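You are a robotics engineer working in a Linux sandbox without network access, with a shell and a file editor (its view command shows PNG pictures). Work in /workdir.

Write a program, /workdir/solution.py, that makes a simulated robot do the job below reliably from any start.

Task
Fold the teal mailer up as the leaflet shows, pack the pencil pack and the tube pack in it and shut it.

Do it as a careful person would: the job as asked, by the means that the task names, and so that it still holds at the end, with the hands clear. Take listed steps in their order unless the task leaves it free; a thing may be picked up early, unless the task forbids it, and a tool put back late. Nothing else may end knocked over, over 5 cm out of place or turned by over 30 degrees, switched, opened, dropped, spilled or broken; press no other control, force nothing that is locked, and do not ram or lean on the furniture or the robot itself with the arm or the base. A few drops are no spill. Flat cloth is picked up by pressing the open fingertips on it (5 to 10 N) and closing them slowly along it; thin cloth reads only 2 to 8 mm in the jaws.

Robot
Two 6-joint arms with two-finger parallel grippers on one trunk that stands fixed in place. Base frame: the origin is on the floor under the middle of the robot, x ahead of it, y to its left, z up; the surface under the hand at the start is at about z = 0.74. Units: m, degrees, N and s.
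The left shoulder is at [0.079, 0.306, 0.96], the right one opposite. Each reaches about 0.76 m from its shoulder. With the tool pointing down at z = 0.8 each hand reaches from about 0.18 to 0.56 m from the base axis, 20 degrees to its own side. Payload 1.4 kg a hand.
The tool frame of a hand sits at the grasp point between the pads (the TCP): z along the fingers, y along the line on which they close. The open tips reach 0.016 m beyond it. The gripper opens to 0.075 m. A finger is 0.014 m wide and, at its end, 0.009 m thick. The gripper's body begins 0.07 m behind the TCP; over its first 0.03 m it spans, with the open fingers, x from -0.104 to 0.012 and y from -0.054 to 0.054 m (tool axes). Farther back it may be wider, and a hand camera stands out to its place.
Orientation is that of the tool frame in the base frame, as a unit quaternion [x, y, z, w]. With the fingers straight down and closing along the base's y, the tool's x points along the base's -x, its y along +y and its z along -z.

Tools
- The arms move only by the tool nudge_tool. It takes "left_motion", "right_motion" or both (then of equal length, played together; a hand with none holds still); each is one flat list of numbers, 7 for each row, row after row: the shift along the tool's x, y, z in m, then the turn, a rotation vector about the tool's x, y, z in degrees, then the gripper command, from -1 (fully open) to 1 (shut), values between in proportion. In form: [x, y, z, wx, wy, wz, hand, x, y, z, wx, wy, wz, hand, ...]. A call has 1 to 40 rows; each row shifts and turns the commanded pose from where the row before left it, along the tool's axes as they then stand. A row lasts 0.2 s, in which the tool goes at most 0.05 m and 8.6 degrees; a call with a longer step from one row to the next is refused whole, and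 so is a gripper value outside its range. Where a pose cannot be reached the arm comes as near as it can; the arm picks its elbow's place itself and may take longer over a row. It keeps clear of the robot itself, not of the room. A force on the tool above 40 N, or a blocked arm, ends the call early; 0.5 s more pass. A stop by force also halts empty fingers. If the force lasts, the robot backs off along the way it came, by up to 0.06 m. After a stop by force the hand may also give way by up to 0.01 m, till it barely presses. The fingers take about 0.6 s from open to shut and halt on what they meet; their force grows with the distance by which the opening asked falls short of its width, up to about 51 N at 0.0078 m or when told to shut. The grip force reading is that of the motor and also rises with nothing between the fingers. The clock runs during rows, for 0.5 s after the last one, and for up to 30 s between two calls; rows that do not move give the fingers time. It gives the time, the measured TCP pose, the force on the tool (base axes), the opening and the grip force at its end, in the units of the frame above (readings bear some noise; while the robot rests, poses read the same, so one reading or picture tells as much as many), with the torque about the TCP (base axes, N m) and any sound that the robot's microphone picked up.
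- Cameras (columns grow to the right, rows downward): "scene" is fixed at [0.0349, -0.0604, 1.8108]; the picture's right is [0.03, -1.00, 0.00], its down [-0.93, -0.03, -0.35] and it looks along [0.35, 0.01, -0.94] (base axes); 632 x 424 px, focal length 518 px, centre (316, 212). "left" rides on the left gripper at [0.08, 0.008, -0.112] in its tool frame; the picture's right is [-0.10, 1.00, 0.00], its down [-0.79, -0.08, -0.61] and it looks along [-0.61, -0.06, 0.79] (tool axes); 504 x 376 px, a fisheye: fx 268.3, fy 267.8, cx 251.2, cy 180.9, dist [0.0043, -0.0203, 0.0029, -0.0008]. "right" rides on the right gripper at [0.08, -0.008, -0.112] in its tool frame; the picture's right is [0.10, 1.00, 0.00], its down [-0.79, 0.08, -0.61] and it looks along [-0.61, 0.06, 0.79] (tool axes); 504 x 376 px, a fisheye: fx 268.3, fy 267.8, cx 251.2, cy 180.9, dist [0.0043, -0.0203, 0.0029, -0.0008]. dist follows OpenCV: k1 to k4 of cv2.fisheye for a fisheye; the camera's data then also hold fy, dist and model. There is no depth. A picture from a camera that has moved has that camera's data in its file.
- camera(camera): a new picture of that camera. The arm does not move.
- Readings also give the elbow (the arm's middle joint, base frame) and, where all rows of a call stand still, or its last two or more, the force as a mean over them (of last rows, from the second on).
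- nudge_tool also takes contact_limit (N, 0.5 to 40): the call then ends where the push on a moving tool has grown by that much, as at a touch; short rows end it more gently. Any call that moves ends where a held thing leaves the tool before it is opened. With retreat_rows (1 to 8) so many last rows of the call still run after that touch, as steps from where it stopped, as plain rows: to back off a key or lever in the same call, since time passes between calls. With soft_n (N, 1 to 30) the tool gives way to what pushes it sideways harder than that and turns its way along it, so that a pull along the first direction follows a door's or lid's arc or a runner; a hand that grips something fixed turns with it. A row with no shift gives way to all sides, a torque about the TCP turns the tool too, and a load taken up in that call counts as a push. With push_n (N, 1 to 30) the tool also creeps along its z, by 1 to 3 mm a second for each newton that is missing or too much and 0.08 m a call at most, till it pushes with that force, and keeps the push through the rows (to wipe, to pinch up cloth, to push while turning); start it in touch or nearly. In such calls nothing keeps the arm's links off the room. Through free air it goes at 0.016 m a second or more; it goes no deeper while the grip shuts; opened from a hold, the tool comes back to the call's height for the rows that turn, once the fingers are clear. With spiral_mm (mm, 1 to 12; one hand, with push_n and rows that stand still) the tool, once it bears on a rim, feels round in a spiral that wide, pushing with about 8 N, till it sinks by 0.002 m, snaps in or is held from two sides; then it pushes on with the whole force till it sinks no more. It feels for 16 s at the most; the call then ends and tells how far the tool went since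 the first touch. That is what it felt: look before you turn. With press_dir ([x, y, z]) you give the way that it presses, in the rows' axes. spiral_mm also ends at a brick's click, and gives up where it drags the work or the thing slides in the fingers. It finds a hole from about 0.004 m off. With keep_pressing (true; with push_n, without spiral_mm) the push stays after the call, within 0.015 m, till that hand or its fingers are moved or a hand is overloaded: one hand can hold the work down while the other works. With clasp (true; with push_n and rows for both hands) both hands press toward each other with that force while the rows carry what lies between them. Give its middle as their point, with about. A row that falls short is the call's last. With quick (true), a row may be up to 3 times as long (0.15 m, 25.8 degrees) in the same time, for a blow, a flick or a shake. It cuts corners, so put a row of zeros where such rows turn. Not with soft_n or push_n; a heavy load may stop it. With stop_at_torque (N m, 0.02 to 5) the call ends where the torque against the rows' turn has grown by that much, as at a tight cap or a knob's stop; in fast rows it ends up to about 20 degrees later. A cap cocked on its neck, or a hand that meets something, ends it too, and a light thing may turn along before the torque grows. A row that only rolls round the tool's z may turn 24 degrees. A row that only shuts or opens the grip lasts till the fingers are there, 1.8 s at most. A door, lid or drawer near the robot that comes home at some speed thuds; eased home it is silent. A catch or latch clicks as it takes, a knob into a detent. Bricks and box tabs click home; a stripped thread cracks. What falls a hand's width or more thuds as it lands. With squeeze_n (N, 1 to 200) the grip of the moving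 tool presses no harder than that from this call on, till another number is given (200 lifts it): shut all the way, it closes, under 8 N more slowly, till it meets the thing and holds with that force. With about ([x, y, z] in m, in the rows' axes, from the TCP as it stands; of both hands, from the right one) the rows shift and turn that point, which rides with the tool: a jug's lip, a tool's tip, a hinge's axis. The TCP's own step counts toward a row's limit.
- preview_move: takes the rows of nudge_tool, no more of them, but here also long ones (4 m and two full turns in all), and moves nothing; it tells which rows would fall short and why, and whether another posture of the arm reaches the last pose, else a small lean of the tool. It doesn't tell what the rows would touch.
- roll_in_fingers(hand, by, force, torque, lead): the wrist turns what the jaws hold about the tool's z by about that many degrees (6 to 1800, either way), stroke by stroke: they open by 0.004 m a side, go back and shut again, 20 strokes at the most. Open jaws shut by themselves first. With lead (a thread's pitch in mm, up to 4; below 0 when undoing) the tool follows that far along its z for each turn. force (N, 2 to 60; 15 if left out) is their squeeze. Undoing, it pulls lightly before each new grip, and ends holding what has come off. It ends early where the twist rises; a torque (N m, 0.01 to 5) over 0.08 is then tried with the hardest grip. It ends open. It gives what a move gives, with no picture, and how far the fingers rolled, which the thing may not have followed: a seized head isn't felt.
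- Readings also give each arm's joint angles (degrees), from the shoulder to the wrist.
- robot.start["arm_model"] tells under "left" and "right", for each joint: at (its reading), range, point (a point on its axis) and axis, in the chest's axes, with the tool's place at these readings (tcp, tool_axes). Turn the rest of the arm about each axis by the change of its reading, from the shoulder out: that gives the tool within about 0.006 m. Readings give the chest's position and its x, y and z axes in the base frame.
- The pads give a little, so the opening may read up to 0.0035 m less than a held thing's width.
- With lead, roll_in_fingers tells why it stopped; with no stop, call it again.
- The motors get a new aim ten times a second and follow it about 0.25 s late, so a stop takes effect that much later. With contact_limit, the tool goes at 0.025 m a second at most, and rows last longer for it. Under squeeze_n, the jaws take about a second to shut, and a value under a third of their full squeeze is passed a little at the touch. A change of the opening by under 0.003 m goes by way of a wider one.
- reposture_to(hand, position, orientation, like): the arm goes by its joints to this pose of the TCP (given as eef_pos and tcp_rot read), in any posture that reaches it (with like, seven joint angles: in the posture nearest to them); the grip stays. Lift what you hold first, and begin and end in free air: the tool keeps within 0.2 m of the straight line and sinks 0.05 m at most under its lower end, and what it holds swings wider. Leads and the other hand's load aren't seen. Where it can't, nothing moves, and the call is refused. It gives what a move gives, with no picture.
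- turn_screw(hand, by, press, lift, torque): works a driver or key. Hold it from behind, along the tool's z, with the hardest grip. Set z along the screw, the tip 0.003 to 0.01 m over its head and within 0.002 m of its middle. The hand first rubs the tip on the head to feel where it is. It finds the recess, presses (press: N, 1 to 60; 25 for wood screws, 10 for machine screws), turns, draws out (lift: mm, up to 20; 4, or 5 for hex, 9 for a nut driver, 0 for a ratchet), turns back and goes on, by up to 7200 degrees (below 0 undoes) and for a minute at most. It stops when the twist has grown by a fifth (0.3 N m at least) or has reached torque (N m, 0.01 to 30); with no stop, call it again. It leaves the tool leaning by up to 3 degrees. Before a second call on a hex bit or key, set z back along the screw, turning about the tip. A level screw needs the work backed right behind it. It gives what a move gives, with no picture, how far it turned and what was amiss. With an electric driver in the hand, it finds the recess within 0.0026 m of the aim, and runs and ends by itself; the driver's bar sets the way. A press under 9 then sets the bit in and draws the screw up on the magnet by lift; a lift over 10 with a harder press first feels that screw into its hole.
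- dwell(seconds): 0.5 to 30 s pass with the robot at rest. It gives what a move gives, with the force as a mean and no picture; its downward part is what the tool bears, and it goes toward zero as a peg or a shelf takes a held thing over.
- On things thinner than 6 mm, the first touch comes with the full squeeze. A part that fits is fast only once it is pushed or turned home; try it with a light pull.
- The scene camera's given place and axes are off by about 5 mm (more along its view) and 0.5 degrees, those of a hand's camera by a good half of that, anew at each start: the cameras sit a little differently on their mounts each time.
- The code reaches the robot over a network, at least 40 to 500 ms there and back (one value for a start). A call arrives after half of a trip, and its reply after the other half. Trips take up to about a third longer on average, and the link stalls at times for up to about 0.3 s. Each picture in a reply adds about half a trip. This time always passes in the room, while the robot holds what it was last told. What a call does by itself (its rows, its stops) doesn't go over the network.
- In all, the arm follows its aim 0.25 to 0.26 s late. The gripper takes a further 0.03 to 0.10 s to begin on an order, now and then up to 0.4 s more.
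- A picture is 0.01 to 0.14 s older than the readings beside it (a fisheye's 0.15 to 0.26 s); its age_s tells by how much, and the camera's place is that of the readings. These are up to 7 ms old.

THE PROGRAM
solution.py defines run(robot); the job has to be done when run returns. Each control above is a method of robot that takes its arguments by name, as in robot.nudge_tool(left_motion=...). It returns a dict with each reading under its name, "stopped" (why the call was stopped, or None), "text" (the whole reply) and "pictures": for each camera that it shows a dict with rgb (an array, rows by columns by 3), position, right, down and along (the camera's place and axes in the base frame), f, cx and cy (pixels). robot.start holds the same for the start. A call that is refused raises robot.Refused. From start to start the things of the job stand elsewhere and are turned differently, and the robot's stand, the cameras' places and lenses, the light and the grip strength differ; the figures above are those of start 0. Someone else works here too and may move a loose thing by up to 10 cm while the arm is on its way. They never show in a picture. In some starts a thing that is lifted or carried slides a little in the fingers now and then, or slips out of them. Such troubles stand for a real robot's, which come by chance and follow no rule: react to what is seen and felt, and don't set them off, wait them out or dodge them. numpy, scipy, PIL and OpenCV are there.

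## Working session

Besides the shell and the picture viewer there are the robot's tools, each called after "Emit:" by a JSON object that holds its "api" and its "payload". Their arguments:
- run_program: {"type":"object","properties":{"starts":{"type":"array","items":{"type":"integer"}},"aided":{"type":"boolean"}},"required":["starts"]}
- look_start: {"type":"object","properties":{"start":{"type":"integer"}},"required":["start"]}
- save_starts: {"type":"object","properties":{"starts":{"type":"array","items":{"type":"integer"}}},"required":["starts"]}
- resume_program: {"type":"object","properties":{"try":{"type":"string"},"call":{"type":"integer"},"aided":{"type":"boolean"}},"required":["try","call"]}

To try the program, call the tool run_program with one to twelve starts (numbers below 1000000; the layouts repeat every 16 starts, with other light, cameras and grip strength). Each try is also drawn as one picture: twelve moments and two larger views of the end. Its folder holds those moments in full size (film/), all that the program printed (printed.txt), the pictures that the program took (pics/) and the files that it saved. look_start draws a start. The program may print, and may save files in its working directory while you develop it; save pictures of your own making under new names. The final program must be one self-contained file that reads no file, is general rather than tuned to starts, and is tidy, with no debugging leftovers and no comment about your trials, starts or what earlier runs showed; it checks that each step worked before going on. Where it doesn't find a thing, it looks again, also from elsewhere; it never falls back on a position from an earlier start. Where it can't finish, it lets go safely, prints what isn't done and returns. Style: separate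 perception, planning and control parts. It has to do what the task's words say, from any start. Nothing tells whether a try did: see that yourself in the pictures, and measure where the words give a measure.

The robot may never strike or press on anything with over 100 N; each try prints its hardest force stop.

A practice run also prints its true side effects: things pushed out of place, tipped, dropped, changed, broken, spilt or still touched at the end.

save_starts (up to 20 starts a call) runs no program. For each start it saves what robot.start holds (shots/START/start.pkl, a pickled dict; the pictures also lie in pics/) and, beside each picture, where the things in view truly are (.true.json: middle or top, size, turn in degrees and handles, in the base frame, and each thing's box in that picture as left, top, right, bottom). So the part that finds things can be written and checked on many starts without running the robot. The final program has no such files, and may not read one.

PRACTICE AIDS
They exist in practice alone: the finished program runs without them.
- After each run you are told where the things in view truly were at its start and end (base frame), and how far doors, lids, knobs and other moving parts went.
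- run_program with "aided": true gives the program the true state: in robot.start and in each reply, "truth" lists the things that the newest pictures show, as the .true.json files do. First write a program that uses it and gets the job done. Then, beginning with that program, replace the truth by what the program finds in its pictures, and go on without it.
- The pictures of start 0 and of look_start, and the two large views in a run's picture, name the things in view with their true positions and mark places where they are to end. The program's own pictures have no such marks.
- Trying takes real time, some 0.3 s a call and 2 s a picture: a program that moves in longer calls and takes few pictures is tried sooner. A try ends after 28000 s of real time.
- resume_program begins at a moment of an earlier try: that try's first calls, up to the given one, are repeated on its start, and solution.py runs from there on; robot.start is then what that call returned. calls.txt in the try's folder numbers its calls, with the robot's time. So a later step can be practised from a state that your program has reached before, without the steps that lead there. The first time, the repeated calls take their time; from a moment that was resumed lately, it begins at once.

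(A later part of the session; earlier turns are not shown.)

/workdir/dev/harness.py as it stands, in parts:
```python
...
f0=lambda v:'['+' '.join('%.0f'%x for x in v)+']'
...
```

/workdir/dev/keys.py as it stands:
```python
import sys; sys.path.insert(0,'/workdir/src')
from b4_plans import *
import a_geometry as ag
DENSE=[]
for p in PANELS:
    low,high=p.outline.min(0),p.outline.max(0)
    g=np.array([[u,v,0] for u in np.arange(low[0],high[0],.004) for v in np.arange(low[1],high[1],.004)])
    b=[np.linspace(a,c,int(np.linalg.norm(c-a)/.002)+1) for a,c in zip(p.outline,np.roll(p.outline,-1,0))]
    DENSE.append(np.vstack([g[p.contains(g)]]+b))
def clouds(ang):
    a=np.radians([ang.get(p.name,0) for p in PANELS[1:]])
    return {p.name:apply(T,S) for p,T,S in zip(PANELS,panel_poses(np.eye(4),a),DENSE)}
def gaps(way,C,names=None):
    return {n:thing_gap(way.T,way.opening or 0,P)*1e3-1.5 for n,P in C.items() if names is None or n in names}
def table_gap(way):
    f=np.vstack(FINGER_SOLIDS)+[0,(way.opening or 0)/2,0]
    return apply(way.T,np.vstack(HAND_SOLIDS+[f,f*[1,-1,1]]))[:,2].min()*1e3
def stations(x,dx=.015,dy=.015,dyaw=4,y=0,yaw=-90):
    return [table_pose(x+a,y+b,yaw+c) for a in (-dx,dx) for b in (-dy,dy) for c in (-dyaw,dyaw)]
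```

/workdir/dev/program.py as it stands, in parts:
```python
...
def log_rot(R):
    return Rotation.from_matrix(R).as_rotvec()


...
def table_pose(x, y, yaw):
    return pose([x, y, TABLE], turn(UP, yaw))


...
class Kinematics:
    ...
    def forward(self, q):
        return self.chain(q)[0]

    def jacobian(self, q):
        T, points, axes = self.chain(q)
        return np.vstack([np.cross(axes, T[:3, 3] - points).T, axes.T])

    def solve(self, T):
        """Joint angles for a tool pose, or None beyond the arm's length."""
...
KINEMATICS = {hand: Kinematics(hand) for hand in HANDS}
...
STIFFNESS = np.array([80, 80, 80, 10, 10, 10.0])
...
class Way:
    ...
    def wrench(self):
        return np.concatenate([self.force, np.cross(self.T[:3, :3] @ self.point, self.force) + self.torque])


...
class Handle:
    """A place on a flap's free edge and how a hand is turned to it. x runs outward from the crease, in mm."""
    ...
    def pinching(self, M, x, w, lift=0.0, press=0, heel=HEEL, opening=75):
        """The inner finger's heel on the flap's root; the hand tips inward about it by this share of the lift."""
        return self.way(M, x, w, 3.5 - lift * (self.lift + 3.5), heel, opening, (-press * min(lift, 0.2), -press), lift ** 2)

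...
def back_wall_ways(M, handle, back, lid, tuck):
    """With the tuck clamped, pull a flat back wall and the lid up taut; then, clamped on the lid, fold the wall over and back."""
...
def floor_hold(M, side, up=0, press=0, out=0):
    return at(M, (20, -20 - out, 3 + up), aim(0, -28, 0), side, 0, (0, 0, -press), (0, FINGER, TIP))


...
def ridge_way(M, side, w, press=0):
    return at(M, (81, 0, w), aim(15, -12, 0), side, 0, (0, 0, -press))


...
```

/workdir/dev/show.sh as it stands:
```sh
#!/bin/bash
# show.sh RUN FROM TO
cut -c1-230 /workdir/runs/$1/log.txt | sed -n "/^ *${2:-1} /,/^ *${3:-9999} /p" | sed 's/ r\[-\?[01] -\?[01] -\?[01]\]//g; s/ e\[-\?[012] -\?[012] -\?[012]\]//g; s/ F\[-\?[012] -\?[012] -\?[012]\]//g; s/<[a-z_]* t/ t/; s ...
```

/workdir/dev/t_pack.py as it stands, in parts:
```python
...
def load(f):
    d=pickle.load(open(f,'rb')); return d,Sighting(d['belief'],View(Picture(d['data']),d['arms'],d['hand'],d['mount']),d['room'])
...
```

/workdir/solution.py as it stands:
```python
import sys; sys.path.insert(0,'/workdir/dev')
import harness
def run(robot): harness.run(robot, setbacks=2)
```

```bash
cd /workdir; cat > tmp/b1.py <<'E'
import sys,glob,pickle; sys.path.insert(0,'/workdir/dev')
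from harness import *
import __main__
for f in sorted(glob.glob('runs/078_*/s*_tip_up.pkl')):
    d=pickle.load(open(f,'rb')); h,M=d['args']; k=KINEMATICS[h.hand]; out=[]
    for lift in (0,.5,1):
        w=h.pinching(M,h.root,1,lift,(1.05-.2*lift)*24 if lift else 20,-40,50); q=k.solve(w.T); g=k.jacobian(q).T@w.wrench()/STIFFNESS
        T=k.forward(q+g); out.append('%s d%.0f r%.0f'%(f0(np.degrees(g)),np.linalg.norm(T[:3,3]-w.T[:3,3])*1e3,np.degrees(np.linalg.norm(log_rot(T[:3,:3]@w.T[:3,:3].T)))))
    key=(f.split('/')[1],h.name)
    if key!=getattr(__main__,'last',None): print(f[9:22],h.name,h.pitch,*out[::2])
    __main__.last=key
E
python tmp/b1.py; grep -h "blocked" runs/078_start0/log.txt | head -1 | cut -c140-900
```

```text
start0/s028_t tuck 0 [0 6 3 -5 6 0] d73 r7 [0 7 5 24 -1 -5] d202 r38
start1/s016_t front 20 [-0 5 3 8 3 -0] d85 r16 [-0 4 1 -17 9 5] d83 r15
start1/s068_t tuck 0 [-0 4 2 -4 6 -0] d33 r6 [1 4 0 -18 -11 5] d87 r19
start11/s007_ front -20 [0 6 3 -3 -7 0] d66 r9 [-1 6 2 -9 13 -3] d86 r13
start11/s058_ tuck 0 [-0 4 2 -4 6 -0] d34 r7 [1 4 0 -18 -10 5] d88 r19
start12/s016_ front 20 [0 5 3 7 4 -0] d77 r15 [-0 4 0 -19 7 5] d87 r16
start12/s067_ tuck 0 [0 4 2 -4 6 -0] d34 r6 [1 4 0 -17 -11 5] d87 r19
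start14/s020_ tuck -20 [-0 4 2 1 8 -0] d51 r11 [1 4 -0 -21 -6 4] d97 r21
start14/s050_ front 0 [-0 6 3 -6 -5 -0] d70 r6 [-0 7 5 21 -2 4] d186 r34
start15/s022_ wing- 0 [0 4 2 -4 7 -0] d32 r7 [1 3 0 -16 -9 4] d76 r17
start15/s043_ front 0 [0 6 2 -8 1 -0] d55 r1 [1 6 3 5 -14 4] d102 r19
start15/s095_ tuck 0 [-0 4 2 -4 6 -0] d34 r6 [1 4 0 -18 -10 5] d87 r19
start7/s024_t tuck 0 [0 6 3 -7 4 -0] d58 r4 [1 6 3 -4 -16 5] d97 r17
start7/s066_t front 0 [0 6 3 -6 -5 0] d63 r6 [-1 6 3 -7 13 -4] d94 r14
start9/s026_t front ear+ 0 [-0 5 2 -4 -6 0] d53 r7 [-1 5 2 -14 11 -4] d86 r14
start9/s049_t front 0 [0 6 3 -7 -4 0] d66 r5 [-1 6 3 -5 14 -4] d98 r14
start9/s102_t tuck 0 [-0 4 2 -4 6 -0] d34 r6 [1 4 0 -18 -11 5] d87 r19
ight hand): the arm was blocked (hand on something outside); the commanded pose is now the measured one', 'stopped in row 19 (right hand)': 'the arm was blocked (hand on something outside); the commanded pose is now the measured one'}
```

```bash
cd /workdir; cat > tmp/b2.py <<'E'
import sys; sys.path.insert(0,'/workdir/dev')
from keys import *
def dr(hand,w):
    k=KINEMATICS[hand]; q=k.solve(w.T); J=k.jacobian(q); g=J.T@w.wrench()/STIFFNESS; t=J@g
    return 'd%.0f r%.0f'%(np.linalg.norm(t[:3])*1e3,np.degrees(np.linalg.norm(t[3:])))
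for x in (.365,.38,.40):
    M=table_pose(x,-.03,-180); W=back_wall_ways(M,Handle('back','right',1,0,-10),0,0,0)
    print([dr('right',w) for w in W['crease']],dr('left',floor_hold(M,1,0,20)),dr('right',ridge_way(table_pose(x,0,-90),1,62,19)))
E
python tmp/b2.py; dev/show.sh 078_start7 117 146
```

```text
['d48 r7', 'd65 r10', 'd82 r12'] d88 r15 d81 r15
['d50 r7', 'd68 r10', 'd85 r13'] d89 r15 d83 r15
['d52 r8', 'd71 r10', 'd90 r13'] d91 r15 d86 r15
   117 LOOK left front_wall:5 good n66 s0.91 a0.99 dM[3 2 -1]   1.9s
STEP 2 stand the back wall call 117 t282 wall 466 [364 -31 -180] front=76 fe+=-2 fe-=-2 tuck=52* pen[407 366 748 0 0] tub[494 -410 748 45 0]
118 retire:5 t289/471 [364 -31 -180]  |R[59 357 234] w75.0 
119 approach:7 t294/475 [364 -31 -180]  |L[20 -19 43] w0.1 g38 
   120 LOOK left approach:8<crease_back good n115 s0.93 a0.97 loc[-0 0 -3] dM[1 3 -0]   1.8s
121 crease_back:11 t297/482 [365 -31 -180]  |L[21 -21 8] e[1 -1 3] w0.1 g38 
122 crease_back:12 t299/485 [365 -32 -180] front=65 |L[22 -33 -1] e[2 -13 -4] r[-3 0 0] F[1 -2 24] w0.1 g38 
123 approach:7 t302/492 [365 -32 -180]  |L[22 -33 -1] e[2 -13 -4] r[-3 0 0] F[2 -3 24] w0.1 g38 |R[3 264 28] e[3 -0 -3] w35.8 
   124 LOOK right approach:8<clamp BAD n58 s0.48 a0.99 dM[-1 -1 -1] front 69/64 tuck 58/52  7.9s
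SETBACK approach:8 the right hand's camera does not find the mailer
125 let_go:6 t313/523 [365 -29 -179] front=59 |L[23 -51 88] e[1 4 2] w24.1 
126 let_go:6 t316/526 [365 -29 -179]  |R[14 286 116] w60.0 
127 retire:5 t319/529 [365 -29 -179]  |L[66 -423 237] e[-1 -0 3] w74.8 
128 retire:5 t321/531 [365 -29 -179]  |R[61 356 234] w75.1 
129 retire:5 t323/533 [365 -29 -179]  |L[64 -303 238] e[-2 0 4] w74.8 |R[62 236 235] w75.1 
   130 LOOK left survey:4 good n110 s0.94 a0.95 dM[1 3 -1] tuck 57/52  2.9s
   131 LOOK right survey:4 good n165 s0.93 a1.00 dM[2 3 -1]   3.1s
132 retire:5 t332/550 [365 -29 -179]  |R[65 359 233] w75.1 
133 approach:7 t337/555 [365 -29 -179]  |L[19 -19 41] w0.0 g45 
   134 LOOK left approach:8<crease_back good n118 s0.92 a0.97 dM[1 4 -1]   2.4s
135 crease_back:11 t341/562 [365 -29 -179]  |L[21 -22 3] w0.0 g45 
136 crease_back:12 t343/564 [365 -29 -179]  |L[21 -24 -1] e[1 -4 -4] F[1 -1 20] w0.0 g45 
137 approach:7 t346/569 [365 -29 -179]  |L[21 -24 -1] e[1 -4 -4] F[2 -0 20] w0.0 g45 |R[2 266 26] e[2 -1 -3] w36.1 
   138 LOOK right approach:8<clamp good n95 s0.79 a0.95 dM[1 5 -1]   3.0s
139 clamp:10 t351/581 [365 -29 -179]  |L[21 -25 -1] e[1 -4 -4] F[1 -1 21] w0.0 g45 |R[1 237 17] w36.1 
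140 clamp:11 t354/585 [365 -29 -180] tuck=59 |L[21 -24 -1] e[1 -4 -4] F[1 -1 21] w0.0 g44 |R[-0 221 32] e[-0 -3 1] w1.7 g58 
141 crease_back:23 t358/592 [365 -32 -179] back=40 lid=2 tuck=8 |L[21 -22 -1] e[0 -1 -4] F[1 0 18] w0.0 g45 |R[-3 193 127] e[-3 2 -4] w1.7 g59 
142 crease_back:25 t359/594 [365 -32 -179] back=32 tuck=27 |L[21 -22 -1] e[0 -1 -4] F[0 0 19] w0.0 g45 |R[-2 191 132] w39.7 
143 crease_back:29 t360/596 [365 -30 -179] back=30 tuck=35 |L[19 -14 5] e[-1 7 2] r[2 -1 0] w0.0 |R[-4 171 97] e[-4 22 4] r[3 0 -1] w39.7 {'stopped': 'stopped in row 4 (left hand): the force on 
SETBACK crease_back:29<back_wall stopped in row 4 (left hand): the force on the tool passed its limit at 40 N (the readings are from after the stop); the commanded pose is now the measured one
144 let_go:6 t363/601 [365 -27 -180]  |L[22 -44 86] e[3 -1 -4] r[-2 -0 -0] w24.0 
145 let_go:6 t366/603 [365 -24 -180] back=28 |R[8 214 174] e[-2 -3 5] w63.9 
146 retire:5 t369/606 [365 -24 -180]  |L[68 -421 248] e[1 3 12] r[-2 1 0] w74.8 
```

```bash
cd /workdir; dev/show.sh 078_start7 284 291; dev/show.sh 078_start9 249 270 | cut -c1-170; sed -n 60,175p src/b1_finding.py
```

```text
   284 PACK pencil pack left spot:3<stow q0.95 [372 -1 743 90] err[6 -7 -2] 0.4s
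STEP 6 put the tube pack in call 284 t735 wall 1277 [361 6 -88] back=88 be+=89 be-=89 front=91 fe+=90 fe-=89* in+=99 in-=87 lid=-42 out+=90 out-=90 top+=80 top-=92 tuck=17* pen[0 5 11 -0 0]in tub[494 -410 748 45 0]
285 retire:5 t741/1281 [361 6 -88]  |L[-387 -60 232] w75.1 
286 take:8 t743/1283 [361 6 -88]  |R[419 117 82] w74.8 
   287 PACK tube pack right spot:3<take q1.00 [493 -415 740 44] err[-1 -5 -1] 0.4s
288 take:19 t746/1287 [361 6 -88]  |R[422 117 -0] e[0 -3 -3] F[-1 -1 5] w70.5 
289 take:21 t750/1289 [361 6 -88]  pen[0 5 11 -0 0]in tub[493 -409 749 45 0] |R[422 119 6] w37.1 g27 
290 take:23 t751/1290 [361 6 -88]  pen[0 5 11 -0 0]in tub[496 -409 814 45 1] |R[422 121 78] e[0 0 -3] w36.7 g27 
291 approach:7 t757/1295 [362 6 -88] lid=-44 pen[1 4 11 -0 0]in tub[45 31 57 23 90]in |R[55 49 183] e[47 42 72] r[4 4 -7] w17.8 {'stopped': 'stopped in row 26 (right hand): the held thing left the tool; the comm
   249 CHOOSE right stands:5<side_wall [63, -80] n123 s0.90 a0.99 dM[5 -0 -1]
STEP 5 put the pencil pack in call 249 t606 wall 1065 [374 9 -88] back=86 be+=89 be-=89* front=90 fe+=89 fe-=89* in+=92 in-=97 lid=-42 out+=90 out-=90* top+=87 top-=83 tu
250 retire:5 t614/1069 [374 9 -88]  |R[388 -86 240] e[-3 -2 4] w75.0 
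251 take:8 t619/1071 [374 9 -88]  |L[-366 177 78] w74.9 
   252 PACK pencil pack left spot:3<take q0.96 [550 367 740 123] err[4 -6 -1] 0.6s
253 take:19 t622/1075 [374 9 -88]  |L[-354 178 -0] e[4 -5 1] F[-1 -2 7] w70.1 
254 take:21 t626/1077 [374 9 -88]  pen[544 371 749 124 0] tub[414 -459 748 0 0] |L[-355 182 4] e[4 -1 -1] w38.3 g27 
255 take:23 t627/1078 [374 9 -88]  pen[545 372 820 124 0] tub[414 -459 748 0 0] |L[-355 182 76] e[4 -1 -4] w38.3 g28 
SETBACK route:24 the left hand finds no free way to [0.382 0.001 0.85 ]
256 let_go:6 t630/1080 [374 9 -88]  pen[545 371 748 124 0] tub[414 -459 748 0 0] |L[-355 182 129] F[1 -3 -1] w62.4 
257 retire:5 t635/1082 [374 9 -88]  |L[-390 -67 231] w75.1 
258 retire:5 t637/1084 [374 9 -88]  |L[-268 -70 233] w75.1 |R[269 -80 234] w75.0 
   259 LOOK left survey:4 sound n48 s0.77 a0.91 dM[-0 -4 1]   4.9s
   260 LOOK right survey:4 sound n56 s0.93 a0.90 dM[4 -5 0]   4.7s
   261 PACK pencil pack None find:13<put_in q0.03 [341 -637 740 90] err[-204 -1008 -34] 1.7s
   262 PACK pencil pack left find:13<put_in q0.19 [522 383 740 41] err[-23 12 -83] 1.6s
   263 PACK pencil pack right find:13<put_in q0.05 [436 -607 740 0] err[-109 -978 56] 1.7s
264 retire:5 t654/1117 [374 9 -88]  |L[-153 36 193] w75.1 |R[163 26 196] e[-1 3 1] F[0 -3 -0] w75.0 
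   265 PACK pencil pack None find:13<put_in q0.16 [539 361 740 151] err[-6 -10 27] 1.2s
   266 PACK pencil pack left find:13<put_in q0.35 [537 362 740 95] err[-8 -9 -29] 1.3s
   267 PACK pencil pack right find:13<put_in q0.28 [544 341 740 99] err[-1 -30 -25] 1.5s
268 retire:5 t660/1130 [374 9 -88]  |L[-242 -94 184] e[-2 3 0] w75.1 |R[241 -114 188] w75.0 
   269 PACK pencil pack None find:13<put_in q0.03 [576 146 740 117] err[31 -225 -7] 1.6s
   270 PACK pencil pack left find:13<put_in q0.07 [286 -115 740 1] err[-259 -486 57] 1.7s
            fit = max(fit, Sighting(loose, view, room).fit(random), key=lambda f: f.merit + 15 * (f is fit))
    return fit


def find_leaflet(sighting):
    """Points on the leaflet's lowest drawings: the teal that is not the mailer's."""
    chart, belief = Chart(sighting, TABLE + 0.015, 4 * MM, (0.65, 0), (0.3, 0.7)), sighting.belief
    mailer = fill(chart.seen.shape, chart.mailer(belief.place(), belief.x[Belief.ANGLES]))
    rest = (chart.draw(sighting.picture.teal) > 0.22) & chart.seen & (cv2.dilate(mailer, np.ones((9, 9))) == 0)
    rest = cv2.morphologyEx(rest.astype(np.uint8), cv2.MORPH_OPEN, np.ones((4, 4)))
    count, labels = cv2.connectedComponents(cv2.dilate(rest, np.ones((25, 25))))
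    if rest.sum() < 100:
        return np.zeros((0, 2))
    drawings = chart.points[(labels == 1 + np.bincount(labels[rest > 0])[1:].argmax()) & (rest > 0), :2]
    return drawings[drawings[:, 0] < drawings[:, 0].min() + 0.08]


def find_table_edge(sighting):
    """How far ahead the table begins: the farthest long straight border before the robot."""
    chart = Chart(sighting, TABLE, 4 * MM, (0.23, 0), (0.15, 0.6))
    colour = np.log(chart.draw(sighting.picture.rgb) + 12)
    usable = chart.seen & (cv2.dilate(chart.draw(sighting.picture.teal), np.ones((3, 3))) < 0.2)
    change = abs(colour[4:] - colour[:-4]).max(2)
    for row in reversed(range(len(change))):
        both = usable[row] & usable[row + 4]
        if both.sum() > 30 and np.median(change[row, both]) > 0.12:
            return float(chart.points[row, 0, 0])
    return float(chart.points[0, 0, 0])


class Pack:
    """One of the things to be packed: its size, how its top looks, how clear it must be, and its place in the box."""

    def __init__(self, name, size, likeness, contrast, clear, berth):
        self.name, self.size, self.likeness, self.contrast = name, np.array(size) * MM, likeness, contrast
        self.clear, self.berth = clear, np.array(berth) * MM

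    def points(self, P):
        return apply(P, np.array([[u, v, 1] for u in np.linspace(-0.5, 0.5, 7) for v in (-0.5, 0, 0.5)]) * self.size)


PACKS = [Pack("pencil pack", (100, 40, 17), lambda c: (c[..., 0] - c[..., 2]) / (c.mean(-1) + 60), 0.3, 0.45, (3, 7, 3)),
         Pack("tube pack", (72, 38, 17), lambda c: np.log(c.min(-1) + 60), 0.08, 0.68, (8, 7, 20))]


def pack_peaks(chart, pack, yaws):
    """For each yaw, the place on the chart where the four sides of a pack are clearest, and how clear they are."""
    look = pack.likeness(chart.draw(chart.picture.rgb)).astype(np.float32)
    ground = chart.seen & ((chart.draw(chart.picture.teal) < TEAL) | (chart.height > TABLE + pack.size[2] + CARD / 2))
    if ground.any():
        stride = round(0.014 / chart.step)
        level = median_filter(np.where(ground, look, np.median(look[ground]))[::stride, ::stride], 11)
        look = np.maximum(look, cv2.resize(level, look.shape[::-1]) - pack.contrast / 4)
    layers = np.dstack([look, chart.seen.astype(np.float32)])
    span = np.arange(-int(0.062 / chart.step), int(0.062 / chart.step) + 1) * chart.step
    size = int(np.hypot(*look.shape))
    for yaw in yaws:
        spin = np.array([[cosd(yaw), sind(yaw)], [-sind(yaw), cosd(yaw)]])
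        to_chart = np.column_stack([spin, np.array(look.shape[::-1]) / 2 - spin @ [size // 2, size // 2]])
        turned = cv2.warpAffine(layers, to_chart, (size, size), flags=cv2.INTER_LINEAR | cv2.WARP_INVERSE_MAP)
        sides = []
        for axis, sense in ((0, 1), (0, -1), (1, 1), (1, -1)):
            out = sense * span - pack.size[axis] / 2
            across = -out * np.exp(-0.5 * (out / (1.4 * min(chart.step, 2.5 * MM))) ** 2)
            across, along = across / across.clip(0).sum(), abs(span) < pack.size[1 - axis] / 2 - 2 * MM
            fall, seen = (cv2.sepFilter2D(turned[..., k], -1, *(along / along.sum(), kernel)[::1 - 2 * axis])
                          for k, kernel in enumerate((across, abs(across))))
            sides.append(np.tanh(fall / pack.contrast) * (seen > 0.95 * abs(across).sum()))
        values = np.mean(sides, 0) * 0.6 + np.min(sides, 0) * 0.4
        cell = to_chart @ [*np.unravel_index(values.argmax(), values.shape)[::-1], 1]
        yield float(values.max()), yaw, chart.origin + cell[::-1] * chart.step


def find_pack(sighting, pack, room, base=TABLE, near=None, radius=0.16):
    """The pose of a pack lying at the height base, from the four sides of its top, and how clear they are."""
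    top = base + pack.size[2]
    chart = Chart(sighting, top, 3.5 * MM, *(((0.46, 0), (0.32, 0.62)) if near is None else (near[:2], (radius, radius))))
    chart.seen &= chart.points[..., 0] > room.edge - 0.015
    for spot in room.empty.get(pack, []) * (near is None):
        chart.seen &= np.linalg.norm(chart.points[..., :2] - spot[:2], axis=2) > 0.03
    _, yaw, middle = max(pack_peaks(chart, pack, range(0, 180, 9)), key=lambda peak: peak[0])
    peaks = list(pack_peaks(Chart(sighting, top, 1.5 * MM, middle, (0.07, 0.07)), pack, np.arange(yaw - 9, yaw + 10, 1.5)))
    quality = max(peak[0] for peak in peaks)
    weights = [max(peak[0] - 0.95 * quality, 0) + 1e-12 for peak in peaks]
    yaw, middle = (np.average([peak[k] for peak in peaks], 0, weights) for k in (1, 2))
    return pose([*middle, base], turn(UP, yaw)), quality


class Room:
    """What stands around the mailer: the table's near edge, the leaflet's footprint, and the packs outside and in it."""

    def __init__(self):
        self.edge, self.foot, self.leaflet = 0.0, 0.9, np.zeros((0, 2))
        self.packs, self.packed, self.empty = {}, {}, {}

    def chart(self, sightings):
        self.edge = max(find_table_edge(sighting) for sighting in sightings)
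        drawings = np.vstack([find_leaflet(sighting) for sighting in sightings])
        if len(drawings):
            self.foot, left, right = drawings[:, 0].min() - 0.025, drawings[:, 1].max() + 0.04, drawings[:, 1].min() - 0.04
            self.leaflet = np.array([[x, y] for x in (self.foot, self.foot + 0.2) for y in (left, right)])

    def leaflet_points(self):
        ys = np.arange(self.leaflet[1, 1], self.leaflet[0, 1] + 0.02, 0.02) if len(self.leaflet) else []
        return np.reshape([[self.foot + 0.8 * up, y, TABLE + up] for up in np.arange(0, 0.25, 0.02) for y in ys], (-1, 3))

    def solids(self, M):
        """The corners of each pack, loose or in the mailer at M."""
        corners = np.array(list(itertools.product((-0.5, 0.5), (-0.5, 0.5), (0, 1))))
        return [apply(P, corners * pack.size) for pack, P in [*self.packs.items(), *((pack, M @ P) for pack, P in self.packed.items())]]

    def points(self, but=None):
        return np.vstack([self.leaflet_points()] + [pack.points(P) for pack, P in self.packs.items() if pack is not but])
```

View /workdir/runs/078_start7/film.png

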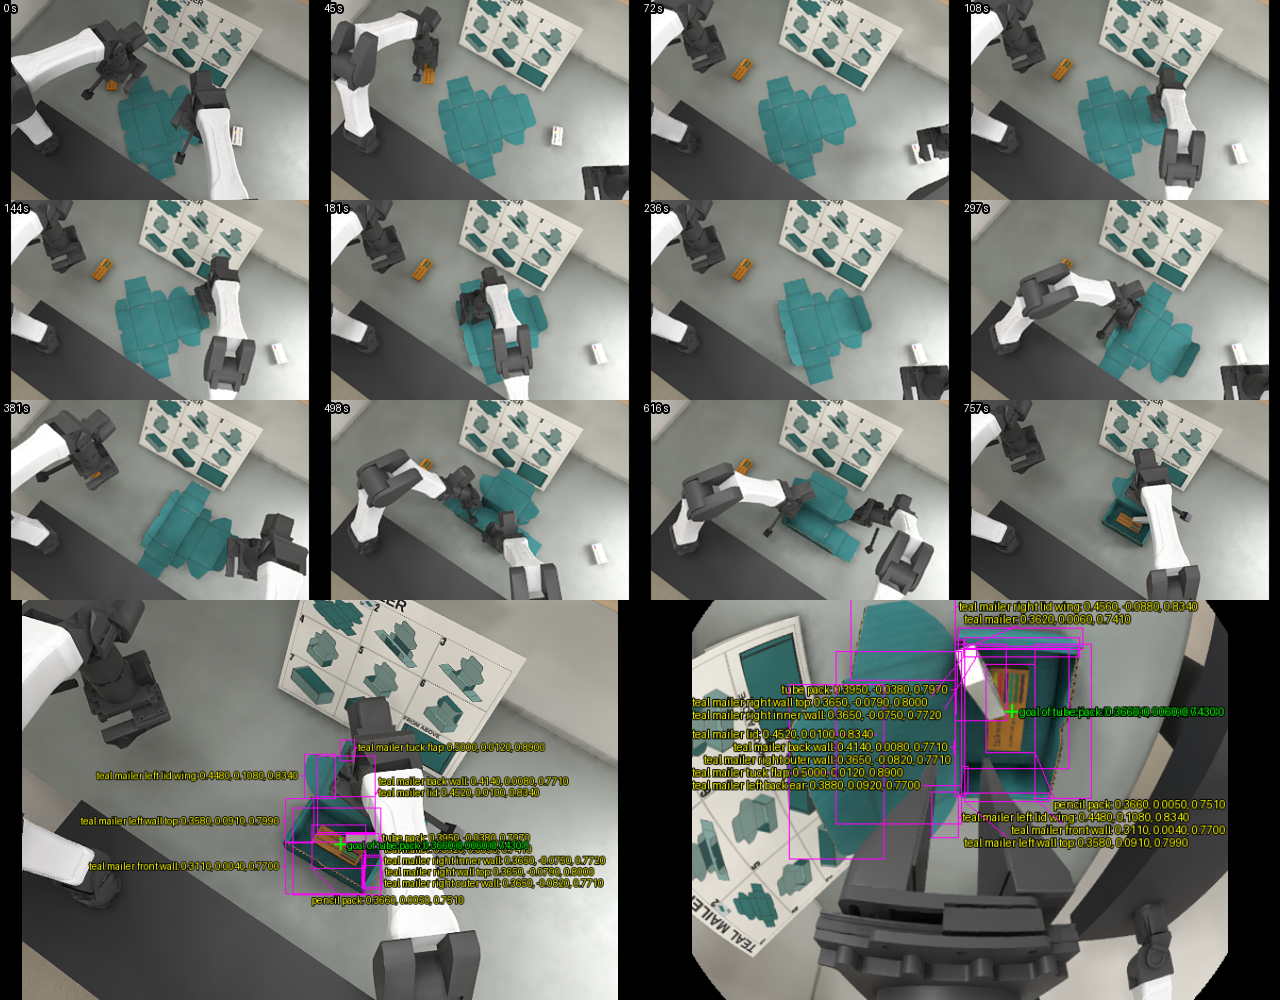

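```bash
cd /workdir; wc -l src/*.py; ls runs | tail -12
```

```text
   264 src/a_geometry.py
   172 src/b1_finding.py
   158 src/b2_planning.py
   264 src/b3_strokes.py
   214 src/b4_plans.py
   431 src/b_perception.py
   213 src/c_control.py
   407 src/d_skills.py
   220 src/e_job.py
  2343 total
077_start14
077_start2
077_start7
077_start9
078_start0
078_start1
078_start11
078_start12
078_start14
078_start15
078_start7
078_start9
```

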